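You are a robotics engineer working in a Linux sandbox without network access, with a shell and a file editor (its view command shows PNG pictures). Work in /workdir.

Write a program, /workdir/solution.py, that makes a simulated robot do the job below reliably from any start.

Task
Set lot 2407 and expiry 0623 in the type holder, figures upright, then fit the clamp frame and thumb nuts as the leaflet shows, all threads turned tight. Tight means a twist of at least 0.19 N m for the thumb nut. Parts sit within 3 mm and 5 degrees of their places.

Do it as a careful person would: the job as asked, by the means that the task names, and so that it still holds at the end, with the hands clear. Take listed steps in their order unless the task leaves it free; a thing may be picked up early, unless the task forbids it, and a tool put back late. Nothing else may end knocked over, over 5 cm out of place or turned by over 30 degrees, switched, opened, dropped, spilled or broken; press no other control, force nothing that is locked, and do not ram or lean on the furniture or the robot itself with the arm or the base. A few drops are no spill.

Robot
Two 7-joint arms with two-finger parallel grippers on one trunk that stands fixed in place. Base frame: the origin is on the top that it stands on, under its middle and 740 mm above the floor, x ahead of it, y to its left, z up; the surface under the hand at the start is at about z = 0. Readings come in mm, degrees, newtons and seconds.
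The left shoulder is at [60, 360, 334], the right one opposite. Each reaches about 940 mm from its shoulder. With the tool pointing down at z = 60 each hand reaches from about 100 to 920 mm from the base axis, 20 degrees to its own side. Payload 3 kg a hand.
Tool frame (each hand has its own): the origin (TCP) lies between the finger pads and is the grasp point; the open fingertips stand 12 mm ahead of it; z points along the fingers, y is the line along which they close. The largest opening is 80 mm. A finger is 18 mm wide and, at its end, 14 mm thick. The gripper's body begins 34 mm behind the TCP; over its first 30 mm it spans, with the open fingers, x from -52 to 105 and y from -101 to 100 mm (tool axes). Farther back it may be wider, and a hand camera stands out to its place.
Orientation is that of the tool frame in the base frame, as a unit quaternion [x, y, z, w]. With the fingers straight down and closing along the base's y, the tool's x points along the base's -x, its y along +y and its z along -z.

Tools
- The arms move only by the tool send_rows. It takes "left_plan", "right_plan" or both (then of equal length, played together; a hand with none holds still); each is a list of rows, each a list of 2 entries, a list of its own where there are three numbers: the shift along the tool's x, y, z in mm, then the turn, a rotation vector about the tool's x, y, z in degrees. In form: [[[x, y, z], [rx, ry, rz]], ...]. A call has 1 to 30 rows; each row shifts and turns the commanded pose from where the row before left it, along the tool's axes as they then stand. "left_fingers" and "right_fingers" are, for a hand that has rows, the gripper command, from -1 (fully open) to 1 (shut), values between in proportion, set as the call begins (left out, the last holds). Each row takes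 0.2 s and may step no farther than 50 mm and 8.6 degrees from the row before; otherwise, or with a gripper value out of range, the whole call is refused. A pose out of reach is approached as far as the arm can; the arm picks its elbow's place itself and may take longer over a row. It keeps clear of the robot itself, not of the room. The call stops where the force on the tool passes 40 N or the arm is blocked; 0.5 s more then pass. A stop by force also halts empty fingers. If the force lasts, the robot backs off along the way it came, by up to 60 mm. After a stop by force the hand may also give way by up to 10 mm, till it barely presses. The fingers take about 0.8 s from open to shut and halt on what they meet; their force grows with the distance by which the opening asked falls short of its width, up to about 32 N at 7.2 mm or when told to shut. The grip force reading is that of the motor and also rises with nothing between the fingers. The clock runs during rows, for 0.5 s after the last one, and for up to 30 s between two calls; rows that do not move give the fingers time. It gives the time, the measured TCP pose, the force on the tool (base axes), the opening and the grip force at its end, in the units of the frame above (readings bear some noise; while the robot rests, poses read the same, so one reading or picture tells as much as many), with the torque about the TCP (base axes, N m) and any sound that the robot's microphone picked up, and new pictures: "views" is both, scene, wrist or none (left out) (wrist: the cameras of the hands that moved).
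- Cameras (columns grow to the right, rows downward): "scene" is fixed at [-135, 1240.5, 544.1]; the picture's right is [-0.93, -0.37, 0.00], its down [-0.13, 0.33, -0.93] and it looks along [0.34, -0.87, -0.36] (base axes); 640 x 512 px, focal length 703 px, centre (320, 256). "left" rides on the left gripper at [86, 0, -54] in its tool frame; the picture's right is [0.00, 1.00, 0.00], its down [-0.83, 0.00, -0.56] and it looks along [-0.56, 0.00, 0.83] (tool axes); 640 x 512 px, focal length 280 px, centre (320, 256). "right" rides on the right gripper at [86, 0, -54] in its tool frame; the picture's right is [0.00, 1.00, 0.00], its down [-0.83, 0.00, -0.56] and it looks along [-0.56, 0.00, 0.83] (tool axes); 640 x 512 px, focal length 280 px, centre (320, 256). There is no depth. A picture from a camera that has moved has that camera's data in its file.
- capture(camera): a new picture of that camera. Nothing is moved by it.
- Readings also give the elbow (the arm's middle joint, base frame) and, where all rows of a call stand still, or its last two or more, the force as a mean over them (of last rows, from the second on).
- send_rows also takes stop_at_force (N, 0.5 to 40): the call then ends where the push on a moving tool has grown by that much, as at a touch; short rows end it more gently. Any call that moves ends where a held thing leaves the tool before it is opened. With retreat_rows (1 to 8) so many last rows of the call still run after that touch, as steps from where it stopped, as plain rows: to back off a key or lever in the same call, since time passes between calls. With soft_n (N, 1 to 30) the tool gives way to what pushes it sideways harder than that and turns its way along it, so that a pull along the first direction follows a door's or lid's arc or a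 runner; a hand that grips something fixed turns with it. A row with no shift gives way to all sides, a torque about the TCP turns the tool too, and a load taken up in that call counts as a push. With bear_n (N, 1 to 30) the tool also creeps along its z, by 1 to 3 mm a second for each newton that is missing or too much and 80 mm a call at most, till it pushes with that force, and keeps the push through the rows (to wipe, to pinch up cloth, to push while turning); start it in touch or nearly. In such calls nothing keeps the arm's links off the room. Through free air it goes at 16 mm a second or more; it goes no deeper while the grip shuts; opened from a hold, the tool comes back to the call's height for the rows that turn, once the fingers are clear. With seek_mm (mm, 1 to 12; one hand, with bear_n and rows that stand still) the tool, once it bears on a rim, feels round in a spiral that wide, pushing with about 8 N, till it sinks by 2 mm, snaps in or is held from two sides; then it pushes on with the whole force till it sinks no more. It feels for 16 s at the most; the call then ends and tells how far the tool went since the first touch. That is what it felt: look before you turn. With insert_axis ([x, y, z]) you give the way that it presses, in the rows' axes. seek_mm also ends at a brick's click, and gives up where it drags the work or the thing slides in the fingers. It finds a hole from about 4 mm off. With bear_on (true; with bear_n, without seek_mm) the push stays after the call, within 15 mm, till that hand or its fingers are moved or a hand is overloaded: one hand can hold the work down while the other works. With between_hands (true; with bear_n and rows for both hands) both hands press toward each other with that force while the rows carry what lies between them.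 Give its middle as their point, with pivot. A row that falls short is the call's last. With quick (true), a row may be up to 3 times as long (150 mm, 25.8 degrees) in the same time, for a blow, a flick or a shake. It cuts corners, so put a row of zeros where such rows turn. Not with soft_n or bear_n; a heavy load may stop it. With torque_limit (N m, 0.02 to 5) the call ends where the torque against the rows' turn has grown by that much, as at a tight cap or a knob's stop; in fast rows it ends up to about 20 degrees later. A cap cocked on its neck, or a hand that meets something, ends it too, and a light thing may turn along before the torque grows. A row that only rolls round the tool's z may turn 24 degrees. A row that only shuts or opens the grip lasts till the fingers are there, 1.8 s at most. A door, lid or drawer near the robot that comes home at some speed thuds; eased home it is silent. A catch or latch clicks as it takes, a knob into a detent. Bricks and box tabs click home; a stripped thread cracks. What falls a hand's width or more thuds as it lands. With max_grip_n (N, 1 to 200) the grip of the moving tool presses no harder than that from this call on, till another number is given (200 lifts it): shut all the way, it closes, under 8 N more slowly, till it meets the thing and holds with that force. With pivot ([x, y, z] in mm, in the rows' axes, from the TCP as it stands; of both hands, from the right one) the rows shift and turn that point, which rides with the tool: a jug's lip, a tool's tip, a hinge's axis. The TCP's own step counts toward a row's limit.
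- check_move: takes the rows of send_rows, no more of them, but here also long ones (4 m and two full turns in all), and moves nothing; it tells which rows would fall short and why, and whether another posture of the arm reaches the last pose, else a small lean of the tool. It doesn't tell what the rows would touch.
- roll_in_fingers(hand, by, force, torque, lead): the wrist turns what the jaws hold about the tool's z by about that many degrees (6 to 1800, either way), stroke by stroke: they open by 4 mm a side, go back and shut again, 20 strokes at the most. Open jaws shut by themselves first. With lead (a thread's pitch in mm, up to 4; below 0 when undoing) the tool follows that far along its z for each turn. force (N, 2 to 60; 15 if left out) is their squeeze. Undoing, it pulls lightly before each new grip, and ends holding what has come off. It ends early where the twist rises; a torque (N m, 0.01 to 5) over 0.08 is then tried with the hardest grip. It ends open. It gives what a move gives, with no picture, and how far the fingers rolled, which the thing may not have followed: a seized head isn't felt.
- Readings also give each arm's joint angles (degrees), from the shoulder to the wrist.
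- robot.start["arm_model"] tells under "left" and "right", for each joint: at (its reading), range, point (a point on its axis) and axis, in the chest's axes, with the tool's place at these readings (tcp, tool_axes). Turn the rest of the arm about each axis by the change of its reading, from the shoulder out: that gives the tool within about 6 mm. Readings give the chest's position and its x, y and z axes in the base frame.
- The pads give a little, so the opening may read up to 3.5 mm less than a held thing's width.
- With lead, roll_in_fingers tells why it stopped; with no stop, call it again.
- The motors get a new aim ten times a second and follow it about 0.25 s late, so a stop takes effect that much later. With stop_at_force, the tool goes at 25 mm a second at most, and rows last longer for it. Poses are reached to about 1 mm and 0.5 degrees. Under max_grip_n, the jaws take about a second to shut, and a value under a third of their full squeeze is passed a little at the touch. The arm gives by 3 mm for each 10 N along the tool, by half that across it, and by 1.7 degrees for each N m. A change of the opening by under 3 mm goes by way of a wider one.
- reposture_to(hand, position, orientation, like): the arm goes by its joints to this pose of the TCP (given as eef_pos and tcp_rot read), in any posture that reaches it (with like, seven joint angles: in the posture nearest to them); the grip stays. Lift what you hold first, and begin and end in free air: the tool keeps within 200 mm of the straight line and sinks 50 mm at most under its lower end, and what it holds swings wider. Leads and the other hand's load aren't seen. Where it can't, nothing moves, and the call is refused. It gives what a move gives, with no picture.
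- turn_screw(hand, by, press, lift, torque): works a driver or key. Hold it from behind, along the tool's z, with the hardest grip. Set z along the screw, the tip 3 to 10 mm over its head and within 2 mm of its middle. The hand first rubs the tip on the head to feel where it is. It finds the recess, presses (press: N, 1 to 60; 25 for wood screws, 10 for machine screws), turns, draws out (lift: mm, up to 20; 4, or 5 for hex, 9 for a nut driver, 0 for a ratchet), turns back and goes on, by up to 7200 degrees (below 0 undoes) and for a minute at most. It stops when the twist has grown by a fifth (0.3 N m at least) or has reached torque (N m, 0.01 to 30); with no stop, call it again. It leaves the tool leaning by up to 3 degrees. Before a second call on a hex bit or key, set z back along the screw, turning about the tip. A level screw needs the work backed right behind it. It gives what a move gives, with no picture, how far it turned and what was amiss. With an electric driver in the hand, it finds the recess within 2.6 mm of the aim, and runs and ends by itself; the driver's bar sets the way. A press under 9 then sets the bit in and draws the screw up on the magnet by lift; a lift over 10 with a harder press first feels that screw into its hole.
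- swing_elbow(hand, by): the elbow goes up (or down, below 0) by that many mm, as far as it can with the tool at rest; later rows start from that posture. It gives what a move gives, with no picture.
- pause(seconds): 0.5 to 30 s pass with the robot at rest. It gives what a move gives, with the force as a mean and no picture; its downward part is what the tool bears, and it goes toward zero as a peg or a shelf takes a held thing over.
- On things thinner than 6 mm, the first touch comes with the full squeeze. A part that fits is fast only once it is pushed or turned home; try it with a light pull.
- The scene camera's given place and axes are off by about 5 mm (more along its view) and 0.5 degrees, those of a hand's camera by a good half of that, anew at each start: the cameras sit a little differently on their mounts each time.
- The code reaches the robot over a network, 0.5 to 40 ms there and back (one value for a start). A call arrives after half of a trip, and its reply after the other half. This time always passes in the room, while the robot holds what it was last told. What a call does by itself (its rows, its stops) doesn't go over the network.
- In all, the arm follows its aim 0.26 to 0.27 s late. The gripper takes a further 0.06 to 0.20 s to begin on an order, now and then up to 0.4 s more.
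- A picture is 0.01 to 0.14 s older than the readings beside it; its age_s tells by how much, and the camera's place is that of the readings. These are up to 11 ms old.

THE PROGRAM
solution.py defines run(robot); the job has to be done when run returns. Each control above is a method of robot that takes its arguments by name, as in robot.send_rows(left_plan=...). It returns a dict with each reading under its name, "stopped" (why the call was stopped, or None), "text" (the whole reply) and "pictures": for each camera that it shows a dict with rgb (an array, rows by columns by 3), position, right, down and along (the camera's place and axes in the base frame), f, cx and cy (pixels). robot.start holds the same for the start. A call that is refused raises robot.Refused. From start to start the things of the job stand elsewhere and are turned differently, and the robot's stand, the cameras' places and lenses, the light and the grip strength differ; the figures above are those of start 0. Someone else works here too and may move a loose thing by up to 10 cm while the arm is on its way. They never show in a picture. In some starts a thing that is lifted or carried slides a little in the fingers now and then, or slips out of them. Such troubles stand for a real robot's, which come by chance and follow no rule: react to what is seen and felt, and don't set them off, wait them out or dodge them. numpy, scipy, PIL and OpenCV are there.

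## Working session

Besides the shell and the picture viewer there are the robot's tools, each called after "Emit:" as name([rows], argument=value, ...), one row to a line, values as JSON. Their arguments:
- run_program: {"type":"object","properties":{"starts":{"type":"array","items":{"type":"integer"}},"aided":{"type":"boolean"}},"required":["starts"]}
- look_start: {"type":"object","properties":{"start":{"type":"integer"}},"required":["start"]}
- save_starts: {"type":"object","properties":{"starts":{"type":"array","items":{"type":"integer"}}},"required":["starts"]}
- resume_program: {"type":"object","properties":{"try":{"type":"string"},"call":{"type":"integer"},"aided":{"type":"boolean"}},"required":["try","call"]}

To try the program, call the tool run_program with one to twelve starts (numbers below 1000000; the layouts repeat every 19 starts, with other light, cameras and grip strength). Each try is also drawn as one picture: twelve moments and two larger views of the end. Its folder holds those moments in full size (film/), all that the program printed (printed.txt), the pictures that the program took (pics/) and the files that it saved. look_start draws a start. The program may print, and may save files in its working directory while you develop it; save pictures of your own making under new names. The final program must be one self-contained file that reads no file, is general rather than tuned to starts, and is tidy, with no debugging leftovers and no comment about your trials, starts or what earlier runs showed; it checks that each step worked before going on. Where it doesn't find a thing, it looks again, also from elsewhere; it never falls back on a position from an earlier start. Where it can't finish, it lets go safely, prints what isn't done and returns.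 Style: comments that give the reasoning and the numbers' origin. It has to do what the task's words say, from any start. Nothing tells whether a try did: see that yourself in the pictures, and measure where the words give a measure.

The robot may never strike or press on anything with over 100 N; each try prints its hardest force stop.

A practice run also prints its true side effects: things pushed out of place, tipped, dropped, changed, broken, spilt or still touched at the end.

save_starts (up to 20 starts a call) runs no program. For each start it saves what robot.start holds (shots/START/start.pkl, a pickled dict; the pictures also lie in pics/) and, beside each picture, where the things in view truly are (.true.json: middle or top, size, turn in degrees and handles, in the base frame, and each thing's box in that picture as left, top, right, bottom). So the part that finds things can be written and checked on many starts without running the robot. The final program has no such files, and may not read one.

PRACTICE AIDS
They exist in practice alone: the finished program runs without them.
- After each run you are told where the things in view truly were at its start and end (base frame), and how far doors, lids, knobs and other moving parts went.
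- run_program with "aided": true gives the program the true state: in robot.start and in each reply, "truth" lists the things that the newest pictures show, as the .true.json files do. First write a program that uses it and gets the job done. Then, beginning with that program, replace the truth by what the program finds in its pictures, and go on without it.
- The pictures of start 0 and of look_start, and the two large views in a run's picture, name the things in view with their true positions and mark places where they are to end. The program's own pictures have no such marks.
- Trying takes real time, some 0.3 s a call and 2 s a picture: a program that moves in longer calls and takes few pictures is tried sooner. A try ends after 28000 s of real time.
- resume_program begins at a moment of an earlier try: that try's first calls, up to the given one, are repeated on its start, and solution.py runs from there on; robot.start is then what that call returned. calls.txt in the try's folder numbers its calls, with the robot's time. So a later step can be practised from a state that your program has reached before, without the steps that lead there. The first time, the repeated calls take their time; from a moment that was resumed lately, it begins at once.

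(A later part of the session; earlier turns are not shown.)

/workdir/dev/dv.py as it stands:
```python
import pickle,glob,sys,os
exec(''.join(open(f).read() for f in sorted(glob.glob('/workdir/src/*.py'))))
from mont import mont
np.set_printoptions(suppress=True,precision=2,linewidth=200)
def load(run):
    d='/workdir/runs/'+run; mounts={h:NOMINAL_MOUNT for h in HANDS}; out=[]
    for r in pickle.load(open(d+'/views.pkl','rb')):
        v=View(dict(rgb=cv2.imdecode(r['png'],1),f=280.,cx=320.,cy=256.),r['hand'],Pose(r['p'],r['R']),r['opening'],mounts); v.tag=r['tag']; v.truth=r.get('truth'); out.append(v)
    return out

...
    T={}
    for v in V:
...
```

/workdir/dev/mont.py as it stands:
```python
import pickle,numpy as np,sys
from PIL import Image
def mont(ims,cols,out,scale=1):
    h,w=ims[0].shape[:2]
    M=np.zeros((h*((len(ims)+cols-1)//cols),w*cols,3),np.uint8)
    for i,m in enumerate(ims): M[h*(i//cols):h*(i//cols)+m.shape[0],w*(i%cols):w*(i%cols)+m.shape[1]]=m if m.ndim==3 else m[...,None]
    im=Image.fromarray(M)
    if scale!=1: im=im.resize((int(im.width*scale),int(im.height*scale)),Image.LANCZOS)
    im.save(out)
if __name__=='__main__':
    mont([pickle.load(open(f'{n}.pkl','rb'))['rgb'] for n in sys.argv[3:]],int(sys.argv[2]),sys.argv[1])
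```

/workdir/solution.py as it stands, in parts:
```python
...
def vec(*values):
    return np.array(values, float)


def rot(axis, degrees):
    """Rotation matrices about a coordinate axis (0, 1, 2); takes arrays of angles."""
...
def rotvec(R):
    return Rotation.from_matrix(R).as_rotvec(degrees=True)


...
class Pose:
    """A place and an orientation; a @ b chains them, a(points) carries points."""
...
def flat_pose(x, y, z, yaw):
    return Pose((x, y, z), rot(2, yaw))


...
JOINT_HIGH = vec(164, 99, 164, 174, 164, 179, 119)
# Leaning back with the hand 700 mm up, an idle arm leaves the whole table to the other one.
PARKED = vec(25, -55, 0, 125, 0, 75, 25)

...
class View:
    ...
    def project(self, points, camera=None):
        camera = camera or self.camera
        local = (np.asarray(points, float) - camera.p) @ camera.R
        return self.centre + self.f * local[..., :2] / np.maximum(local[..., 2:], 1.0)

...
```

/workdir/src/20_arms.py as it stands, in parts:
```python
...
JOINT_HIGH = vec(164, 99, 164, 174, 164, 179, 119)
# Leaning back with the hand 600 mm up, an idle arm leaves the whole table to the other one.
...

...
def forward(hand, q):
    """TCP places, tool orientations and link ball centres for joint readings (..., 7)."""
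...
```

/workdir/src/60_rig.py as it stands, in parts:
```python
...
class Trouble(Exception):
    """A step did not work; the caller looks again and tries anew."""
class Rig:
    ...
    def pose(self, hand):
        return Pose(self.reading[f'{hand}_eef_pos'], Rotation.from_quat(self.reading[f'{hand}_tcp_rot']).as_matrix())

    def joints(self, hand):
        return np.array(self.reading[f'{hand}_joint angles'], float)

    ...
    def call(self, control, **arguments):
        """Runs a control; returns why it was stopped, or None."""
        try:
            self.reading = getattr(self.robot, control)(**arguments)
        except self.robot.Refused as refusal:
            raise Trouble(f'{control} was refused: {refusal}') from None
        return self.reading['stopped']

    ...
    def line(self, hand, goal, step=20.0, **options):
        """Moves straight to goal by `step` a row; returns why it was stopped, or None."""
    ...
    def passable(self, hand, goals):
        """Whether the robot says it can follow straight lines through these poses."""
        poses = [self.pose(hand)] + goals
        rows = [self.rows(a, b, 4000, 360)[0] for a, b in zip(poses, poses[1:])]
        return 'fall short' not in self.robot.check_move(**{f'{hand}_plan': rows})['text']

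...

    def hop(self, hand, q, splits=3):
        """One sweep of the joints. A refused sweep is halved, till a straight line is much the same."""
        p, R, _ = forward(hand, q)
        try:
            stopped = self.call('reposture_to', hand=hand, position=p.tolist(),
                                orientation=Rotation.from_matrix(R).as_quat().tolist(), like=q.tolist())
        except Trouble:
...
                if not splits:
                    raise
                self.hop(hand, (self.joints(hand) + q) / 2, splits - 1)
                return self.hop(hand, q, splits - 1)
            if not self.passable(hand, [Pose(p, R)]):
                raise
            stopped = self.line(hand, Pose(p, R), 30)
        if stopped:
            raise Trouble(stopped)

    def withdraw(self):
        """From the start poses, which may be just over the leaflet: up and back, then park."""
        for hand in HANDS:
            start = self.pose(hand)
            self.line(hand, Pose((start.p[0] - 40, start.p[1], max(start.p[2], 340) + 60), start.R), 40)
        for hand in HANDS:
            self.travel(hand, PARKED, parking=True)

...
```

Emit:
run_program(starts=[3,5,6,10,11,13,16,17], aided=true)

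```text
start 3: the program ran to its end; ended at 202 s after 109 calls; force stops 0; side effects: none; picture: runs/010_start3/film.png
truly, at the start (base frame, mm): figure two type middle [218.0, 246.0, 14.0], turned 66.0 degrees; figure four type middle [413.0, 128.0, 14.0], turned 41.0 degrees; figure zero type middle [95.0, -13.0, 14.0], turned -107.0 degrees; figure seven type middle [290.0, -29.0, 14.0], turned -116.0 degrees; figure zero type middle [492.0, 94.0, 14.0], turned 178.0 degrees; figure six type middle [349.0, -26.0, 14.0], turned -12.0 degrees; figure two type middle [399.0, -11.0, 14.0], turned 107.0 degrees; figure three type middle [234.0, 81.0, 14.0], turned 137.0 degrees; blue clamp frame middle [300.0, -331.0, 18.0], turned -85.0 degrees; thumb nut middle [222.0, -415.0, 9.0], turned -120.0 degrees; thumb nut middle [229.0, -292.0, 9.0], turned -50.0 degrees; code leaflet middle [539.0, -192.0, 133.0], turned -94.0 degrees; figure one type middle [340.0, 191.0, 22.0], turned -90.0 degrees; type board middle [315.0, 175.0, 7.0], turned -90.0 degrees; figure eight type middle [290.0, 95.0, 22.0], turned -90.0 degrees; figure five type middle [290.0, 191.0, 22.0], turned -90.0 degrees
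truly, at the end (base frame, mm): figure two type middle [218.0, 246.0, 14.0], turned 66.0 degrees; figure four type middle [413.0, 128.0, 14.0], turned 41.0 degrees; figure zero type middle [95.0, -13.0, 14.0], turned -107.0 degrees; figure seven type middle [290.0, -29.0, 14.0], turned -116.0 degrees; figure six type middle [349.0, -26.0, 14.0], turned -12.0 degrees; figure two type middle [399.0, -11.0, 14.0], turned 107.0 degrees; figure three type middle [234.0, 81.0, 14.0], turned 137.0 degrees; blue clamp frame middle [300.0, -331.0, 18.0], turned -85.0 degrees; thumb nut middle [222.0, -415.0, 9.0], turned -120.0 degrees; thumb nut middle [229.0, -292.0, 9.0], turned -50.0 degrees; frame rest middle [300.0, -331.0, 7.0], turned -85.0 degrees; code leaflet middle [539.0, -192.0, 133.0], turned -94.0 degrees; magnifying glass middle [585.0, -600.0, 9.0], turned -70.0 degrees; figure eight type middle [290.0, 95.0, 22.0], turned -90.0 degrees

start 5: the program ran to its end; ended at 221 s after 123 calls; force stops 0; side effects: none; picture: runs/010_start5/film.png
truly, at the start (base frame, mm): figure two type middle [434.0, 133.0, 14.0], turned -116.0 degrees; figure zero type middle [351.0, -24.0, 14.0], turned -15.0 degrees; figure seven type middle [407.0, -19.0, 14.0], turned -38.0 degrees; figure zero type middle [505.0, 360.0, 14.0], turned 14.0 degrees; figure six type middle [449.0, -2.0, 14.0], turned 151.0 degrees; figure two type middle [300.0, 437.0, 14.0], turned 73.0 degrees; figure three type middle [293.0, 402.0, 14.0], turned 78.0 degrees; blue clamp frame middle [413.0, -237.0, 18.0], turned -90.0 degrees; thumb nut middle [340.0, 46.0, 9.0], turned 49.0 degrees; thumb nut middle [476.0, -260.0, 9.0], turned -79.0 degrees;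 code leaflet middle [606.0, 6.0, 133.0], turned -87.0 degrees; figure one type middle [390.0, 291.0, 22.0], turned -90.0 degrees; type board middle [365.0, 275.0, 7.0], turned -90.0 degrees; figure five type middle [340.0, 291.0, 22.0], turned -90.0 degrees; figure eight type middle [340.0, 195.0, 22.0], turned -90.0 degrees; frame rest middle [413.0, -237.0, 7.0], turned -90.0 degrees
truly, at the end (base frame, mm): figure two type middle [434.0, 133.0, 14.0], turned -116.0 degrees; figure four type middle [96.0, 70.0, 14.0], turned 71.0 degrees; figure zero type middle [351.0, -24.0, 14.0], turned -15.0 degrees; figure seven type middle [407.0, -19.0, 14.0], turned -38.0 degrees; figure zero type middle [505.0, 360.0, 14.0], turned 14.0 degrees; figure six type middle [449.0, -2.0, 14.0], turned 151.0 degrees; figure two type middle [253.0, 460.0, 14.0], turned 72.0 degrees; figure three type middle [293.0, 402.0, 14.0], turned 78.0 degrees; blue clamp frame middle [413.0, -237.0, 18.0], turned -90.0 degrees; thumb nut middle [340.0, 46.0, 9.0], turned 49.0 degrees; thumb nut middle [476.0, -260.0, 9.0], turned -79.0 degrees; frame rest middle [413.0, -237.0, 7.0], turned -90.0 degrees; code leaflet middle [606.0, 6.0, 133.0], turned -87.0 degrees; magnifying glass middle [635.0, -500.0, 9.0], turned -70.0 degrees

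start 6: the program crashed; ended at 866 s after 3932 calls; force stops 0; side effects: none; picture: runs/010_start6/film.png
truly, at the start (base frame, mm): figure four type middle [329.0, 176.0, 14.0], turned -134.0 degrees; figure zero type middle [394.0, -270.0, 14.0], turned -35.0 degrees; figure seven type middle [329.0, -325.0, 14.0], turned 113.0 degrees; figure zero type middle [305.0, -189.0, 14.0], turned 8.0 degrees; figure six type middle [267.0, -60.0, 7.0], turned -33.0 degrees; figure two type middle [126.0, 193.0, 14.0], turned 177.0 degrees; figure three type middle [263.0, -157.0, 14.0], turned -39.0 degrees; blue clamp frame middle [283.0, -498.0, 18.0], turned -71.0 degrees; thumb nut middle [128.0, -258.0, 9.0], turned -4.0 degrees; thumb nut middle [284.0, -250.0, 9.0], turned -102.0 degrees; frame rest middle [283.0, -498.0, 7.0], turned -71.0 degrees; code leaflet middle [545.0, -175.0, 133.0], turned -91.0 degrees; figure one type middle [364.0, -5.0, 22.0], turned -85.0 degrees; figure five type middle [314.0, -9.0, 22.0], turned -85.0 degrees; type board middle [340.0, -23.0, 7.0], turned -85.0 degrees; magnifying glass middle [585.0, -700.0, 9.0], turned -70.0 degrees
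truly, at the end (base frame, mm): figure two type middle [280.0, 229.0, 14.0], turned -52.0 degrees; figure four type middle [329.0, 176.0, 14.0], turned -134.0 degrees; figure zero type middle [394.0, -270.0, 14.0], turned -35.0 degrees; figure seven type middle [329.0, -325.0, 14.0], turned 113.0 degrees; figure zero type middle [305.0, -189.0, 14.0], turned 8.0 degrees; figure six type middle [267.0, -60.0, 7.0], turned -33.0 degrees; figure two type middle [126.0, 193.0, 14.0], turned 177.0 degrees; figure three type middle [263.0, -157.0, 14.0], turned -39.0 degrees; blue clamp frame middle [283.0, -498.0, 18.0], turned -71.0 degrees; thumb nut middle [128.0, -258.0, 9.0], turned -4.0 degrees; thumb nut middle [284.0, -250.0, 9.0], turned -102.0 degrees; figure eight type middle [322.0, -105.0, 22.0], turned -85.0 degrees; code leaflet middle [545.0, -175.0, 133.0], turned -91.0 degrees; type board middle [340.0, -23.0, 7.0], turned -85.0 degrees; figure five type middle [314.0, -9.0, 22.0], turned -85.0 degrees; figure one type middle [364.0, -5.0, 22.0], turned -85.0 degrees
p(hand, q)
           ~~~~~~~~^^^^^^^^^
  File "solution.py", line 527, in hop
    return self.hop(hand, q)
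           ~~~~~~~~^^^^^^^^^
  File "solution.py", line 527, in hop
    return self.hop(hand, q)
           ~~~~~~~~^^^^^^^^^
  [Previous line repeated 804 more times]
  File "solution.py", line 526, in hop
    self.hop(hand, (self.joints(hand) + q) / 2)
    ~~~~~~~~^^^^^^^^^^^^^^^^^^^^^^^^^^^^^^^^^^^
  File "solution.py", line 530, in hop
    stopped = self.line(hand, Pose(p, R), 30)
  File "solution.py", line 408, in line
    stopped = self.send(hand, rows[i:i + 30], **options)
  File "solution.py", line 395, in send
    return self.call('send_rows', **{f'{hand}_plan': rows}, **options)
           ~~~~~~~~~^^^^^^^^^^^^^^^^^^^^^^^^^^^^^^^^^^^^^^^^^^^^^^^^^^
  File "solution.py", line 590, in logged
    try: r=call(control,**a)
           ~~~~^^^^^^^^^^^^^
  File "solution.py", line 385, in call
    self.reading = getattr(self.robot, control)(**arguments)
                   ~~~~~~~~~~~~~~~~~~~~~~~~~~~~^^^^^^^^^^^^^
    ~~~~~~~~~^^^^^^^^^^^^^^^^^^^^^^^^^^^^^^^^^^^^^^^^^^^^^^^^^^^^^^^^^^^^^^^^^^^^^^^^^^^^^^^^^^^^
    for chunk in iterable:
                 ^^^^^^^^
    yield from _iterencode_dict(o, _current_indent_level)
    yield from chunks
    yield from chunks
    yield from chunks
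    yield from chunks
    yield buf + _floatstr(value)
                ~~~~~~~~~^^^^^^^
RecursionError: maximum recursion depth exceeded

start 10: the program ran to its end; ended at 221 s after 127 calls; force stops 0; side effects: none; picture: runs/010_start10/film.png
truly, at the start (base frame, mm): figure two type middle [199.0, 208.0, 14.0], turned 46.0 degrees; figure four type middle [363.0, 7.0, 14.0], turned -150.0 degrees; figure zero type middle [307.0, 30.0, 7.0], turned 25.0 degrees; figure seven type middle [452.0, 36.0, 14.0], turned 54.0 degrees; figure zero type middle [362.0, 81.0, 14.0], turned -177.0 degrees; figure six type middle [187.0, -35.0, 7.0], turned 100.0 degrees; figure two type middle [329.0, 360.0, 14.0], turned -167.0 degrees; figure three type middle [481.0, 236.0, 14.0], turned -98.0 degrees; blue clamp frame middle [348.0, -353.0, 18.0], turned -117.0 degrees; thumb nut middle [150.0, -138.0, 9.0], turned -115.0 degrees; thumb nut middle [385.0, -131.0, 9.0], turned 129.0 degrees; code leaflet middle [594.0, -79.0, 133.0], turned -92.0 degrees; type brush middle [635.0, 470.0, 17.0], turned -100.0 degrees; figure one type middle [390.0, 241.0, 22.0], turned -90.0 degrees; figure five type middle [340.0, 241.0, 22.0], turned -90.0 degrees; type board middle [365.0, 225.0, 7.0], turned -90.0 degrees
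truly, at the end (base frame, mm): figure two type middle [199.0, 208.0, 14.0], turned 46.0 degrees; figure four type middle [363.0, 7.0, 14.0], turned -150.0 degrees; figure zero type middle [307.0, 30.0, 7.0], turned 25.0 degrees; figure seven type middle [452.0, 36.0, 14.0], turned 54.0 degrees; figure zero type middle [362.0, 81.0, 14.0], turned -177.0 degrees; figure six type middle [187.0, -35.0, 7.0], turned 100.0 degrees; figure two type middle [329.0, 360.0, 14.0], turned -167.0 degrees; figure three type middle [481.0, 236.0, 14.0], turned -98.0 degrees; blue clamp frame middle [348.0, -353.0, 18.0], turned -117.0 degrees; thumb nut middle [150.0, -138.0, 9.0], turned -115.0 degrees; thumb nut middle [385.0, -131.0, 9.0], turned 129.0 degrees; frame rest middle [348.0, -353.0, 7.0], turned -117.0 degrees; code leaflet middle [594.0, -79.0, 133.0], turned -92.0 degrees; magnifying glass middle [635.0, -550.0, 9.0], turned -70.0 degrees

start 11: the program ran to its end; ended at 216 s after 132 calls; force stops 0; side effects: none; picture: runs/010_start11/film.png
truly, at the start (base frame, mm): figure two type middle [190.0, 146.0, 7.0], turned -38.0 degrees; figure four type middle [185.0, 317.0, 14.0], turned -175.0 degrees; figure zero type middle [377.0, 289.0, 14.0], turned -17.0 degrees; figure seven type middle [406.0, 168.0, 14.0], turned -110.0 degrees; figure zero type middle [452.0, 152.0, 14.0], turned 15.0 degrees; figure six type middle [268.0, 469.0, 14.0], turned -60.0 degrees; figure two type middle [365.0, 113.0, 14.0], turned -80.0 degrees; figure three type middle [166.0, 230.0, 14.0], turned 88.0 degrees; blue clamp frame middle [353.0, -49.0, 18.0], turned -119.0 degrees; thumb nut middle [97.0, -2.0, 9.0], turned -174.0 degrees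; thumb nut middle [134.0, -221.0, 9.0], turned -161.0 degrees; code leaflet middle [599.0, 272.0, 133.0], turned -94.0 degrees; figure one type middle [390.0, 441.0, 22.0], turned -90.0 degrees; figure eight type middle [340.0, 345.0, 22.0], turned -90.0 degrees; type board middle [365.0, 425.0, 7.0], turned -90.0 degrees; figure five type middle [340.0, 441.0, 22.0], turned -90.0 degrees
truly, at the end (base frame, mm): figure two type middle [190.0, 146.0, 7.0], turned -38.0 degrees; figure four type middle [185.0, 317.0, 14.0], turned -175.0 degrees; figure zero type middle [377.0, 289.0, 14.0], turned -17.0 degrees; figure six type middle [268.0, 469.0, 14.0], turned -60.0 degrees; figure three type middle [166.0, 230.0, 14.0], turned 88.0 degrees; blue clamp frame middle [353.0, -49.0, 18.0], turned -119.0 degrees; thumb nut middle [97.0, -2.0, 9.0], turned -174.0 degrees; thumb nut middle [134.0, -221.0, 9.0], turned -161.0 degrees; frame rest middle [353.0, -49.0, 7.0], turned -119.0 degrees

start 13: the program ran to its end; ended at 201 s after 117 calls; force stops 0; side effects: none; picture: runs/010_start13/film.png
truly, at the start (base frame, mm): figure two type middle [383.0, 156.0, 14.0], turned -108.0 degrees; figure four type middle [350.0, 15.0, 14.0], turned 97.0 degrees; figure zero type middle [457.0, 281.0, 14.0], turned -34.0 degrees; figure seven type middle [187.0, 323.0, 14.0], turned -140.0 degrees; figure zero type middle [168.0, 191.0, 10.0], turned 41.0 degrees; figure six type middle [217.0, 269.0, 7.0], turned 64.0 degrees; figure two type middle [323.0, -112.0, 14.0], turned 98.0 degrees; figure three type middle [323.0, 119.0, 14.0], turned -52.0 degrees; blue clamp frame middle [327.0, -293.0, 18.0], turned -95.0 degrees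; thumb nut middle [301.0, 10.0, 9.0], turned -79.0 degrees; thumb nut middle [69.0, -110.0, 9.0], turned -179.0 degrees; code leaflet middle [545.0, 0.0, 133.0], turned -94.0 degrees; figure one type middle [340.0, 291.0, 22.0], turned -90.0 degrees; type board middle [315.0, 275.0, 7.0], turned -90.0 degrees; figure eight type middle [290.0, 195.0, 22.0], turned -90.0 degrees; figure five type middle [290.0, 291.0, 22.0], turned -90.0 degrees
truly, at the end (base frame, mm): figure two type middle [383.0, 156.0, 14.0], turned -108.0 degrees; figure four type middle [350.0, 15.0, 14.0], turned 97.0 degrees; figure seven type middle [184.0, 409.0, 14.0], turned -139.0 degrees; figure zero type middle [168.0, 191.0, 10.0], turned 41.0 degrees; figure six type middle [217.0, 269.0, 7.0], turned 64.0 degrees; figure two type middle [323.0, -112.0, 14.0], turned 98.0 degrees; figure three type middle [323.0, 119.0, 14.0], turned -52.0 degrees; blue clamp frame middle [327.0, -293.0, 18.0], turned -95.0 degrees; thumb nut middle [301.0, 10.0, 9.0], turned -79.0 degrees; thumb nut middle [69.0, -110.0, 9.0], turned -179.0 degrees; frame rest middle [327.0, -293.0, 7.0], turned -95.0 degrees; code leaflet middle [545.0, 0.0, 133.0], turned -94.0 degrees; magnifying glass middle [585.0, -500.0, 9.0], turned -70.0 degrees

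start 16: the program ran to its end; ended at 196 s after 108 calls; force stops 0; side effects: none; picture: runs/010_start16/film.png
truly, at the start (base frame, mm): figure four type middle [450.0, 183.0, 14.0], turned 174.0 degrees; figure zero type middle [366.0, 29.0, 14.0], turned 71.0 degrees; figure seven type middle [324.0, -9.0, 14.0], turned 62.0 degrees; figure zero type middle [174.0, 85.0, 14.0], turned -94.0 degrees; figure six type middle [461.0, 75.0, 14.0], turned -64.0 degrees; figure two type middle [342.0, -150.0, 14.0], turned 2.0 degrees; figure three type middle [388.0, 94.0, 14.0], turned -153.0 degrees; blue clamp frame middle [312.0, -322.0, 18.0], turned -67.0 degrees; thumb nut middle [364.0, -98.0, 9.0], turned 178.0 degrees; thumb nut middle [471.0, -256.0, 9.0], turned 86.0 degrees; code leaflet middle [605.0, -33.0, 133.0], turned -87.0 degrees; frame rest middle [312.0, -322.0, 7.0], turned -67.0 degrees; magnifying glass middle [635.0, -550.0, 9.0], turned -70.0 degrees; type board middle [365.0, 225.0, 7.0], turned -90.0 degrees; figure eight type middle [340.0, 145.0, 22.0], turned -90.0 degrees; type brush middle [635.0, 470.0, 17.0], turned -100.0 degrees
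truly, at the end (base frame, mm): figure zero type middle [366.0, 29.0, 14.0], turned 71.0 degrees; figure seven type middle [324.0, -9.0, 14.0], turned 62.0 degrees; figure zero type middle [174.0, 85.0, 14.0], turned -94.0 degrees; figure two type middle [342.0, -150.0, 14.0], turned 2.0 degrees; figure three type middle [388.0, 94.0, 14.0], turned -153.0 degrees; blue clamp frame middle [312.0, -322.0, 18.0], turned -67.0 degrees; thumb nut middle [364.0, -98.0, 9.0], turned 178.0 degrees; thumb nut middle [471.0, -256.0, 9.0], turned 86.0 degrees; frame rest middle [312.0, -322.0, 7.0], turned -67.0 degrees; code leaflet middle [605.0, -33.0, 133.0], turned -87.0 degrees; magnifying glass middle [635.0, -550.0, 9.0], turned -70.0 degrees

start 17: the program ran to its end; ended at 217 s after 114 calls; force stops 0; side effects: none; picture: runs/010_start17/film.png
truly, at the start (base frame, mm): figure two type middle [350.0, -55.0, 14.0], turned 91.0 degrees; figure four type middle [190.0, 105.0, 7.0], turned 141.0 degrees; figure zero type middle [371.0, 9.0, 14.0], turned 106.0 degrees; figure seven type middle [538.0, 294.0, 14.0], turned -160.0 degrees; figure zero type middle [193.0, 250.0, 14.0], turned -21.0 degrees; figure six type middle [388.0, -32.0, 14.0], turned -153.0 degrees; figure two type middle [195.0, 190.0, 14.0], turned 72.0 degrees; figure three type middle [323.0, 46.0, 14.0], turned 152.0 degrees; blue clamp frame middle [396.0, -291.0, 18.0], turned -106.0 degrees; thumb nut middle [130.0, -118.0, 9.0], turned -6.0 degrees; thumb nut middle [404.0, -83.0, 9.0], turned -23.0 degrees; code leaflet middle [607.0, -56.0, 133.0], turned -90.0 degrees; type brush middle [635.0, 470.0, 17.0], turned -100.0 degrees; frame rest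 middle [396.0, -291.0, 7.0], turned -106.0 degrees; figure one type middle [390.0, 241.0, 22.0], turned -90.0 degrees; magnifying glass middle [635.0, -550.0, 9.0], turned -70.0 degrees
truly, at the end (base frame, mm): figure two type middle [350.0, -55.0, 14.0], turned 91.0 degrees; figure four type middle [190.0, 105.0, 7.0], turned 141.0 degrees; figure zero type middle [371.0, 9.0, 14.0], turned 106.0 degrees; figure seven type middle [538.0, 294.0, 14.0], turned -160.0 degrees; figure zero type middle [193.0, 250.0, 14.0], turned -21.0 degrees; figure six type middle [388.0, -32.0, 14.0], turned -153.0 degrees; figure two type middle [195.0, 190.0, 14.0], turned 72.0 degrees; figure three type middle [323.0, 46.0, 14.0], turned 152.0 degrees; blue clamp frame middle [396.0, -291.0, 18.0], turned -106.0 degrees; thumb nut middle [130.0, -118.0, 9.0], turned -6.0 degrees; thumb nut middle [433.0, -25.0, 9.0], turned -26.0 degrees; frame rest middle [396.0, -291.0, 7.0], turned -106.0 degrees; code leaflet middle [607.0, -56.0, 133.0], turned -90.0 degrees; magnifying glass middle [635.0, -550.0, 9.0], turned -70.0 degrees
```

```bash
cd /workdir/runs; ls -d 01*; grep -h -v "^rep" 01*/log.txt | cut -c1-100 | tr -s ' ' | head -50
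```

```text
010_start10
010_start11
010_start13
010_start16
010_start17
010_start3
010_start5
010_start6
REFUSED [ 3. -20. 2. 130. 1. 70. 4.] [ 25. -55. 0. 125. 0. 75. 25.] reposture_to was r
REFUSED [ 8. -7. 5. 117. 1. 70. 12.] [ 25. -55. 0. 125. 0. 75. 25.] reposture_to was r
REFUSED [ 16. -31. 3. 121. 1. 73. 19.] [ 25. -55. 0. 125. 0. 75. 25.] reposture_to was r
REFUSED [ 4. -18. 1. 160. 3. 73. 3.] [ 25. -55. 0. 125. 0. 75. 25.] reposture_to was r
REFUSED [ 29. -2. 28. 164. -31. 14. -93.] [ 25. -55. 0. 125. 0. 75. 25.] reposture_to was r
REFUSED [ 27. -29. 14. 145. -15. 44. -34.] [ 25. -55. 0. 125. 0. 75. 25.] reposture_to was r
REFUSED [ 34. -14. 10. 124. -11. 52. -38.] [ 25. -55. 0. 125. 0. 75. 25.] reposture_to was r
REFUSED [ 37. -22. 11. 139. -19. 41. 29.] [ 25. -55. 0. 125. 0. 75. 25.] reposture_to was r
time 189.1035556793213 7.377225987
REFUSED [ -1. -27. 1. 136. 0. 71. -0.] [ 25. -55. 0. 125. 0. 75. 25.] reposture_to was r
REFUSED [ 25. -6. 6. 112. 1. 74. 30.] [ 25. -55. 0. 125. 0. 75. 25.] reposture_to was r
REFUSED [ 24. -30. 4. 118. 1. 74. 27.] [ 25. -55. 0. 125. 0. 75. 25.] reposture_to was r
REFUSED [ 4. -18. 1. 160. 3. 73. 3.] [ 25. -55. 0. 125. 0. 75. 25.] reposture_to was r
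REFUSED [ 31. -21. 16. 134. -19. 52. -27.] [ 25. -55. 0. 125. 0. 75. 25.] reposture_to was r
REFUSED [-10. 3. -2. 165. 1. 12. -29.] [ 25. -55. 0. 125. 0. 75. 25.] reposture_to was r
REFUSED [ 7. -26. -1. 145. 0. 44. -2.] [ 25. -55. 0. 125. 0. 75. 25.] reposture_to was r
REFUSED [ 9. 26. 42. 160. -80. -3. -188.] [ -47. 45. 90. 165. -64. 33. -177.] repo
REFUSED [ -19. 36. 66. 162. -72. 15. -182.] [ -47. 45. 90. 165. -64. 33. -177.] repo
REFUSED [ -19. 36. 66. 162. -72. 15. -182.] [ -33. 41. 78. 163. -68. 24. -180.] repo
REFUSED [ -41. 76. 79. 162. -89. 57. -172.] [ -47. 45. 90. 165. -64. 33. -177.] repo
REFUSED [ -41. 76. 79. 162. -89. 57. -172.] [ -44. 60. 85. 163. -77. 45. -174.] repo
time 189.5918574333191 13.26599293
REFUSED [ 11. -22. 6. 131. 2. 70. 16.] [ 25. -55. 0. 125. 0. 75. 25.] reposture_to was r
REFUSED [ 19. -12. 5. 122. 1. 70. 24.] [ 25. -55. 0. 125. 0. 75. 25.] reposture_to was r
REFUSED [ 21. -33. 3. 123. 1. 72. 24.] [ 25. -55. 0. 125. 0. 75. 25.] reposture_to was r
REFUSED [ 4. -18. 1. 160. 3. 73. 3.] [ 25. -55. 0. 125. 0. 75. 25.] reposture_to was r
REFUSED [ 26. 1. 41. 159. -33. 19. -82.] [ 25. -55. 0. 125. 0. 75. 25.] reposture_to was r
REFUSED [ 25. -27. 21. 142. -17. 47. -28.] [ 25. -55. 0. 125. 0. 75. 25.] reposture_to was r
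REFUSED [ 26. 1. 41. 159. -33. 19. -82.] [ 25. -55. 0. 125. 0. 75. 25.] reposture_to was r
REFUSED [ 26. -27. 20. 142. -17. 47. -28.] [ 25. -55. 0. 125. 0. 75. 25.] reposture_to was r
time 181.3588569164276 10.505412635
REFUSED [ 14. 4. 7. 103. -0. 73. 21.] [ 25. -55. 0. 125. 0. 75. 25.] reposture_to was r
REFUSED [ 20. -26. 4. 114. -0. 74. 23.] [ 25. -55. 0. 125. 0. 75. 25.] reposture_to was r
REFUSED [ 5. -16. 2. 126. 1. 70. 7.] [ 25. -55. 0. 125. 0. 75. 25.] reposture_to was r
REFUSED [ 4. -18. 1. 159. 3. 73. 3.] [ 25. -55. 0. 125. 0. 75. 25.] reposture_to was r
REFUSED [ 29. -2. 28. 164. -31. 14. -93.] [ 25. -55. 0. 125. 0. 75. 25.] reposture_to was r
REFUSED [ 27. -29. 14. 144. -16. 45. -34.] [ 25. -55. 0. 125. 0. 75. 25.] reposture_to was r
time 167.13288521766663 7.641994028
REFUSED [ 4. -8. 3. 117. 0. 70. 8.] [ 25. -55. 0. 125. 0. 75. 25.] reposture_to was r
REFUSED [ 14. -31. 2. 121. 1. 73. 16.] [ 25. -55. 0. 125. 0. 75. 25.] reposture_to was r
REFUSED [ 5. -5. 1. 114. 0. 71. 6.] [ 25. -55. 0. 125. 0. 75. 25.] reposture_to was r
REFUSED [ 14. -30. 1. 120. 0. 73. 15.] [ 25. -55. 0. 125. 0. 75. 25.] reposture_to was r
REFUSED [ 4. -18. 1. 159. 3. 73. 3.] [ 25. -55. 0. 125. 0. 75. 25.] reposture_to was r
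REFUSED [ 29. -2. 27. 164. -31. 14. -94.] [ 25. -55. 0. 125. 0. 75. 25.] reposture_to was r
REFUSED [ 27. -29. 14. 144. -15. 45. -35.] [ 25. -55. 0. 125. 0. 75. 25.] reposture_to was r
time 189.05961441993713 7.798876376
REFUSED [ 20. -10. 7. 120. 1. 70. 27.] [ 25. -55. 0. 125. 0. 75. 25.] reposture_to was r
REFUSED [ 22. -33. 4. 122. 1. 73. 26.] [ 25. -55. 0. 125. 0. 75. 25.] reposture_to was r
REFUSED [ 2. -20. 0. 130. 0. 70. 2.] [ 25. -55. 0. 125. 0. 75. 25.] reposture_to was r
REFUSED [ 4. -18. 1. 160. 3. 73. 3.] [ 25. -55. 0. 125. 0. 75. 25.] reposture_to was r
```

```bash
cd /workdir
grep -v "^rep" runs/010_start6/log.txt | tr -s ' ' | cut -c1-90 | sed -n 8,16p; grep -h NOVIEW runs/010*/log.txt; python3 - <<'E'
s=open('src/60_rig.py').read()
old=s[s.index("    def hop("):s.index("    def withdraw")]
new='''    def hop(self, hand, q, splits=3):
        """One sweep of the joints. A refused sweep is halved, till a straight line is much the same."""
        p, R, _ = forward(hand, q)
        try:
            stopped = self.call('reposture_to', hand=hand, position=p.tolist(),
                                orientation=Rotation.from_matrix(R).as_quat().tolist(), like=q.tolist())
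        except Trouble:
            here = self.pose(hand)
            if norm(p - here.p) > 90 or norm(rotvec(here.R.T @ R)) > 45:
                if not splits:
                    raise
                self.hop(hand, (self.joints(hand) + q) / 2, splits - 1)
                return self.hop(hand, q, splits - 1)
            if not self.passable(hand, [Pose(p, R)]):
                raise
            stopped = self.line(hand, Pose(p, R), 30)
        if stopped:
            raise Trouble(stopped)

'''
open('src/60_rig.py','w').write(s.replace(old,new))
s=open('src/20_arms.py').read()
s=s.replace("PARKED = vec(25, -55, 0, 125, 0, 75, 25)","PARKED = vec(20, -42, 0, 118, 0, 84, 20)").replace("hand 700 mm up","hand 600 mm up")
open('src/20_arms.py','w').write(s)
s=open('dev/dv.py').read()
s=s.replace("d=glob.glob(f'/workdir/runs/{run:03d}_*')[0]","d='/workdir/runs/'+run")
s+='''
RUNS=['009_start0']+[f'010_start{i}' for i in (3,5,10,11,13,16,17)]
def truth(V,tags=('survey',)):
    T={}
    for v in V:
        if v.tag in tags:
            for t in v.truth: T[(t['name'],round(t['centre'][0]/8),round(t['centre'][1]/8))]=t
    return list(T.values())
'''
open('dev/dv.py','w').write(s)
E
cd dev; python3 -c "
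from dv import *
print(forward('left',PARKED)[0])
ims=[]
for run in ('010_start13','010_start16'):
    V=load(run); T=truth(V); l=[t for t in T if 'leaflet' in t['name']][0]
    P=flat_pose(*l['centre'][:2],0,l['yaw']+90)@Pose((-96.5,0,0),rot(1,27))
    u,w=np.meshgrid(np.arange(240,-240,-1.),np.arange(320,-20,-1.)); pts=P(np.stack([0*u,u,w],-1))
    for v in (V[1],V[5]):
        m=v.project(pts).astype(np.float32); ims.append(cv2.remap(v.rgb,m[...,0],m[...,1],1))
mont(ims,4,'../pics/a.png',.9)"
```

```text
REFUSED [ -40. 0. 29. 164. -138. -16. 44.] [ -14. 1. 2. 163. -151. -21. 51.] reposture_to 
REFUSED [ -39. 1. 28. 163. -145. -18. 48.] [ -14. 1. 2. 163. -151. -21. 51.] reposture_to 
REFUSED [ -40. 0. 28. 164. -147. -19. 49.] [ -14. 1. 2. 163. -151. -21. 51.] reposture_to 
REFUSED [ -39. 1. 28. 163. -150. -20. 50.] [ -14. 1. 2. 163. -151. -21. 51.] reposture_to 
REFUSED [ -39. 1. 28. 163. -150. -20. 50.] [ -26. 1. 15. 163. -150. -20. 50.] reposture_to
REFUSED [ -39. 1. 28. 163. -152. -20. 53.] [ -14. 1. 2. 163. -151. -21. 51.] reposture_to 
REFUSED [ -39. 1. 28. 163. -152. -20. 53.] [ -26. 1. 15. 163. -151. -20. 52.] reposture_to
REFUSED [ -39. 1. 28. 163. -151. -20. 53.] [ -14. 1. 2. 163. -151. -21. 51.] reposture_to 
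REFUSED [ -39. 1. 28. 163. -151. -20. 53.] [ -26. 1. 15. 163. -151. -20. 52.] reposture_to
NOVIEW close
[394.52 238.24 632.57]
```

View /workdir/pics/a.png

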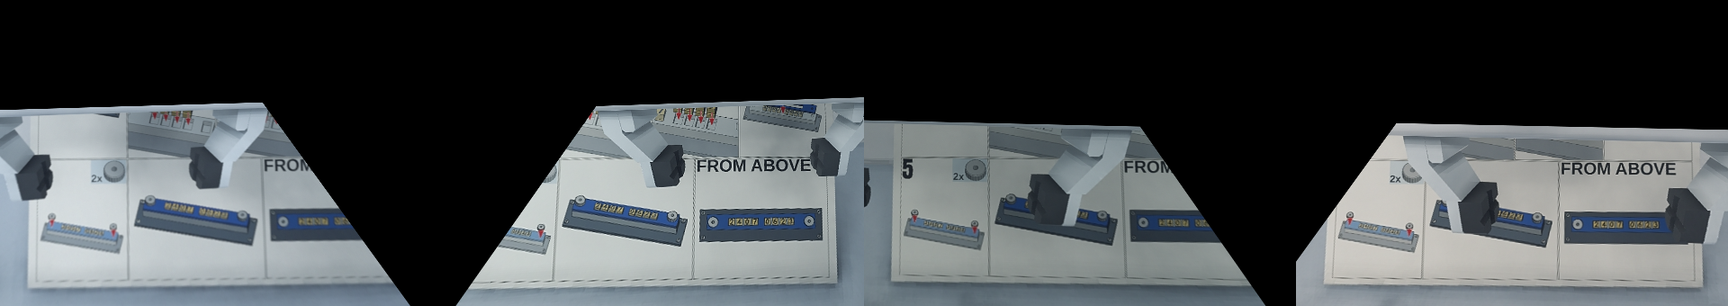

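```bash
cd /workdir && ls -la && ls src dev runs && wc -l src/*.py dev/*.py
```

```text
total 68
drwxr-xr-x  8 agent agent  4096 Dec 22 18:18 .
drwxr-xr-x 22 root  root   4096 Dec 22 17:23 ..
drwxr-xr-x  2 agent agent  4096 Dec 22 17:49 dev
drwxr-xr-x  2 agent agent  4096 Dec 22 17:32 pics
drwxr-xr-x 18 agent agent  4096 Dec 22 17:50 runs
drwxr-xr-x 21 agent agent  4096 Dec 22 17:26 shots
-rw-r--r--  1 agent agent   819 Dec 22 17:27 show_truth.py
-rw-r--r--  1 agent agent 28305 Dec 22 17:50 solution.py
drwxr-xr-x  2 agent agent  4096 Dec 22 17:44 src
drwxr-xr-x  3 agent agent  4096 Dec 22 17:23 start0
dev:
cal1.npy
cmp.py
core.py
dv.py
fit_holder.py
gather.py
lib0.py
meas.py
mont.py
probe.py
vis0.py

runs:
002_start1
003_start1
004_start1
005_start1
006_start1
007_start0
008_start0
009_start0
010_start10
010_start11
010_start13
010_start16
010_start17
010_start3
010_start5
010_start6

src:
00_head.py
10_geometry.py
20_arms.py
30_view.py
60_rig.py
   11 src/00_head.py
  147 src/10_geometry.py
  128 src/20_arms.py
   64 src/30_view.py
  233 src/60_rig.py
   21 dev/cmp.py
  286 dev/core.py
   17 dev/dv.py
   48 dev/fit_holder.py
   50 dev/gather.py
   40 dev/lib0.py
   41 dev/meas.py
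   11 dev/mont.py
   25 dev/probe.py
   18 dev/vis0.py
 1140 total
```

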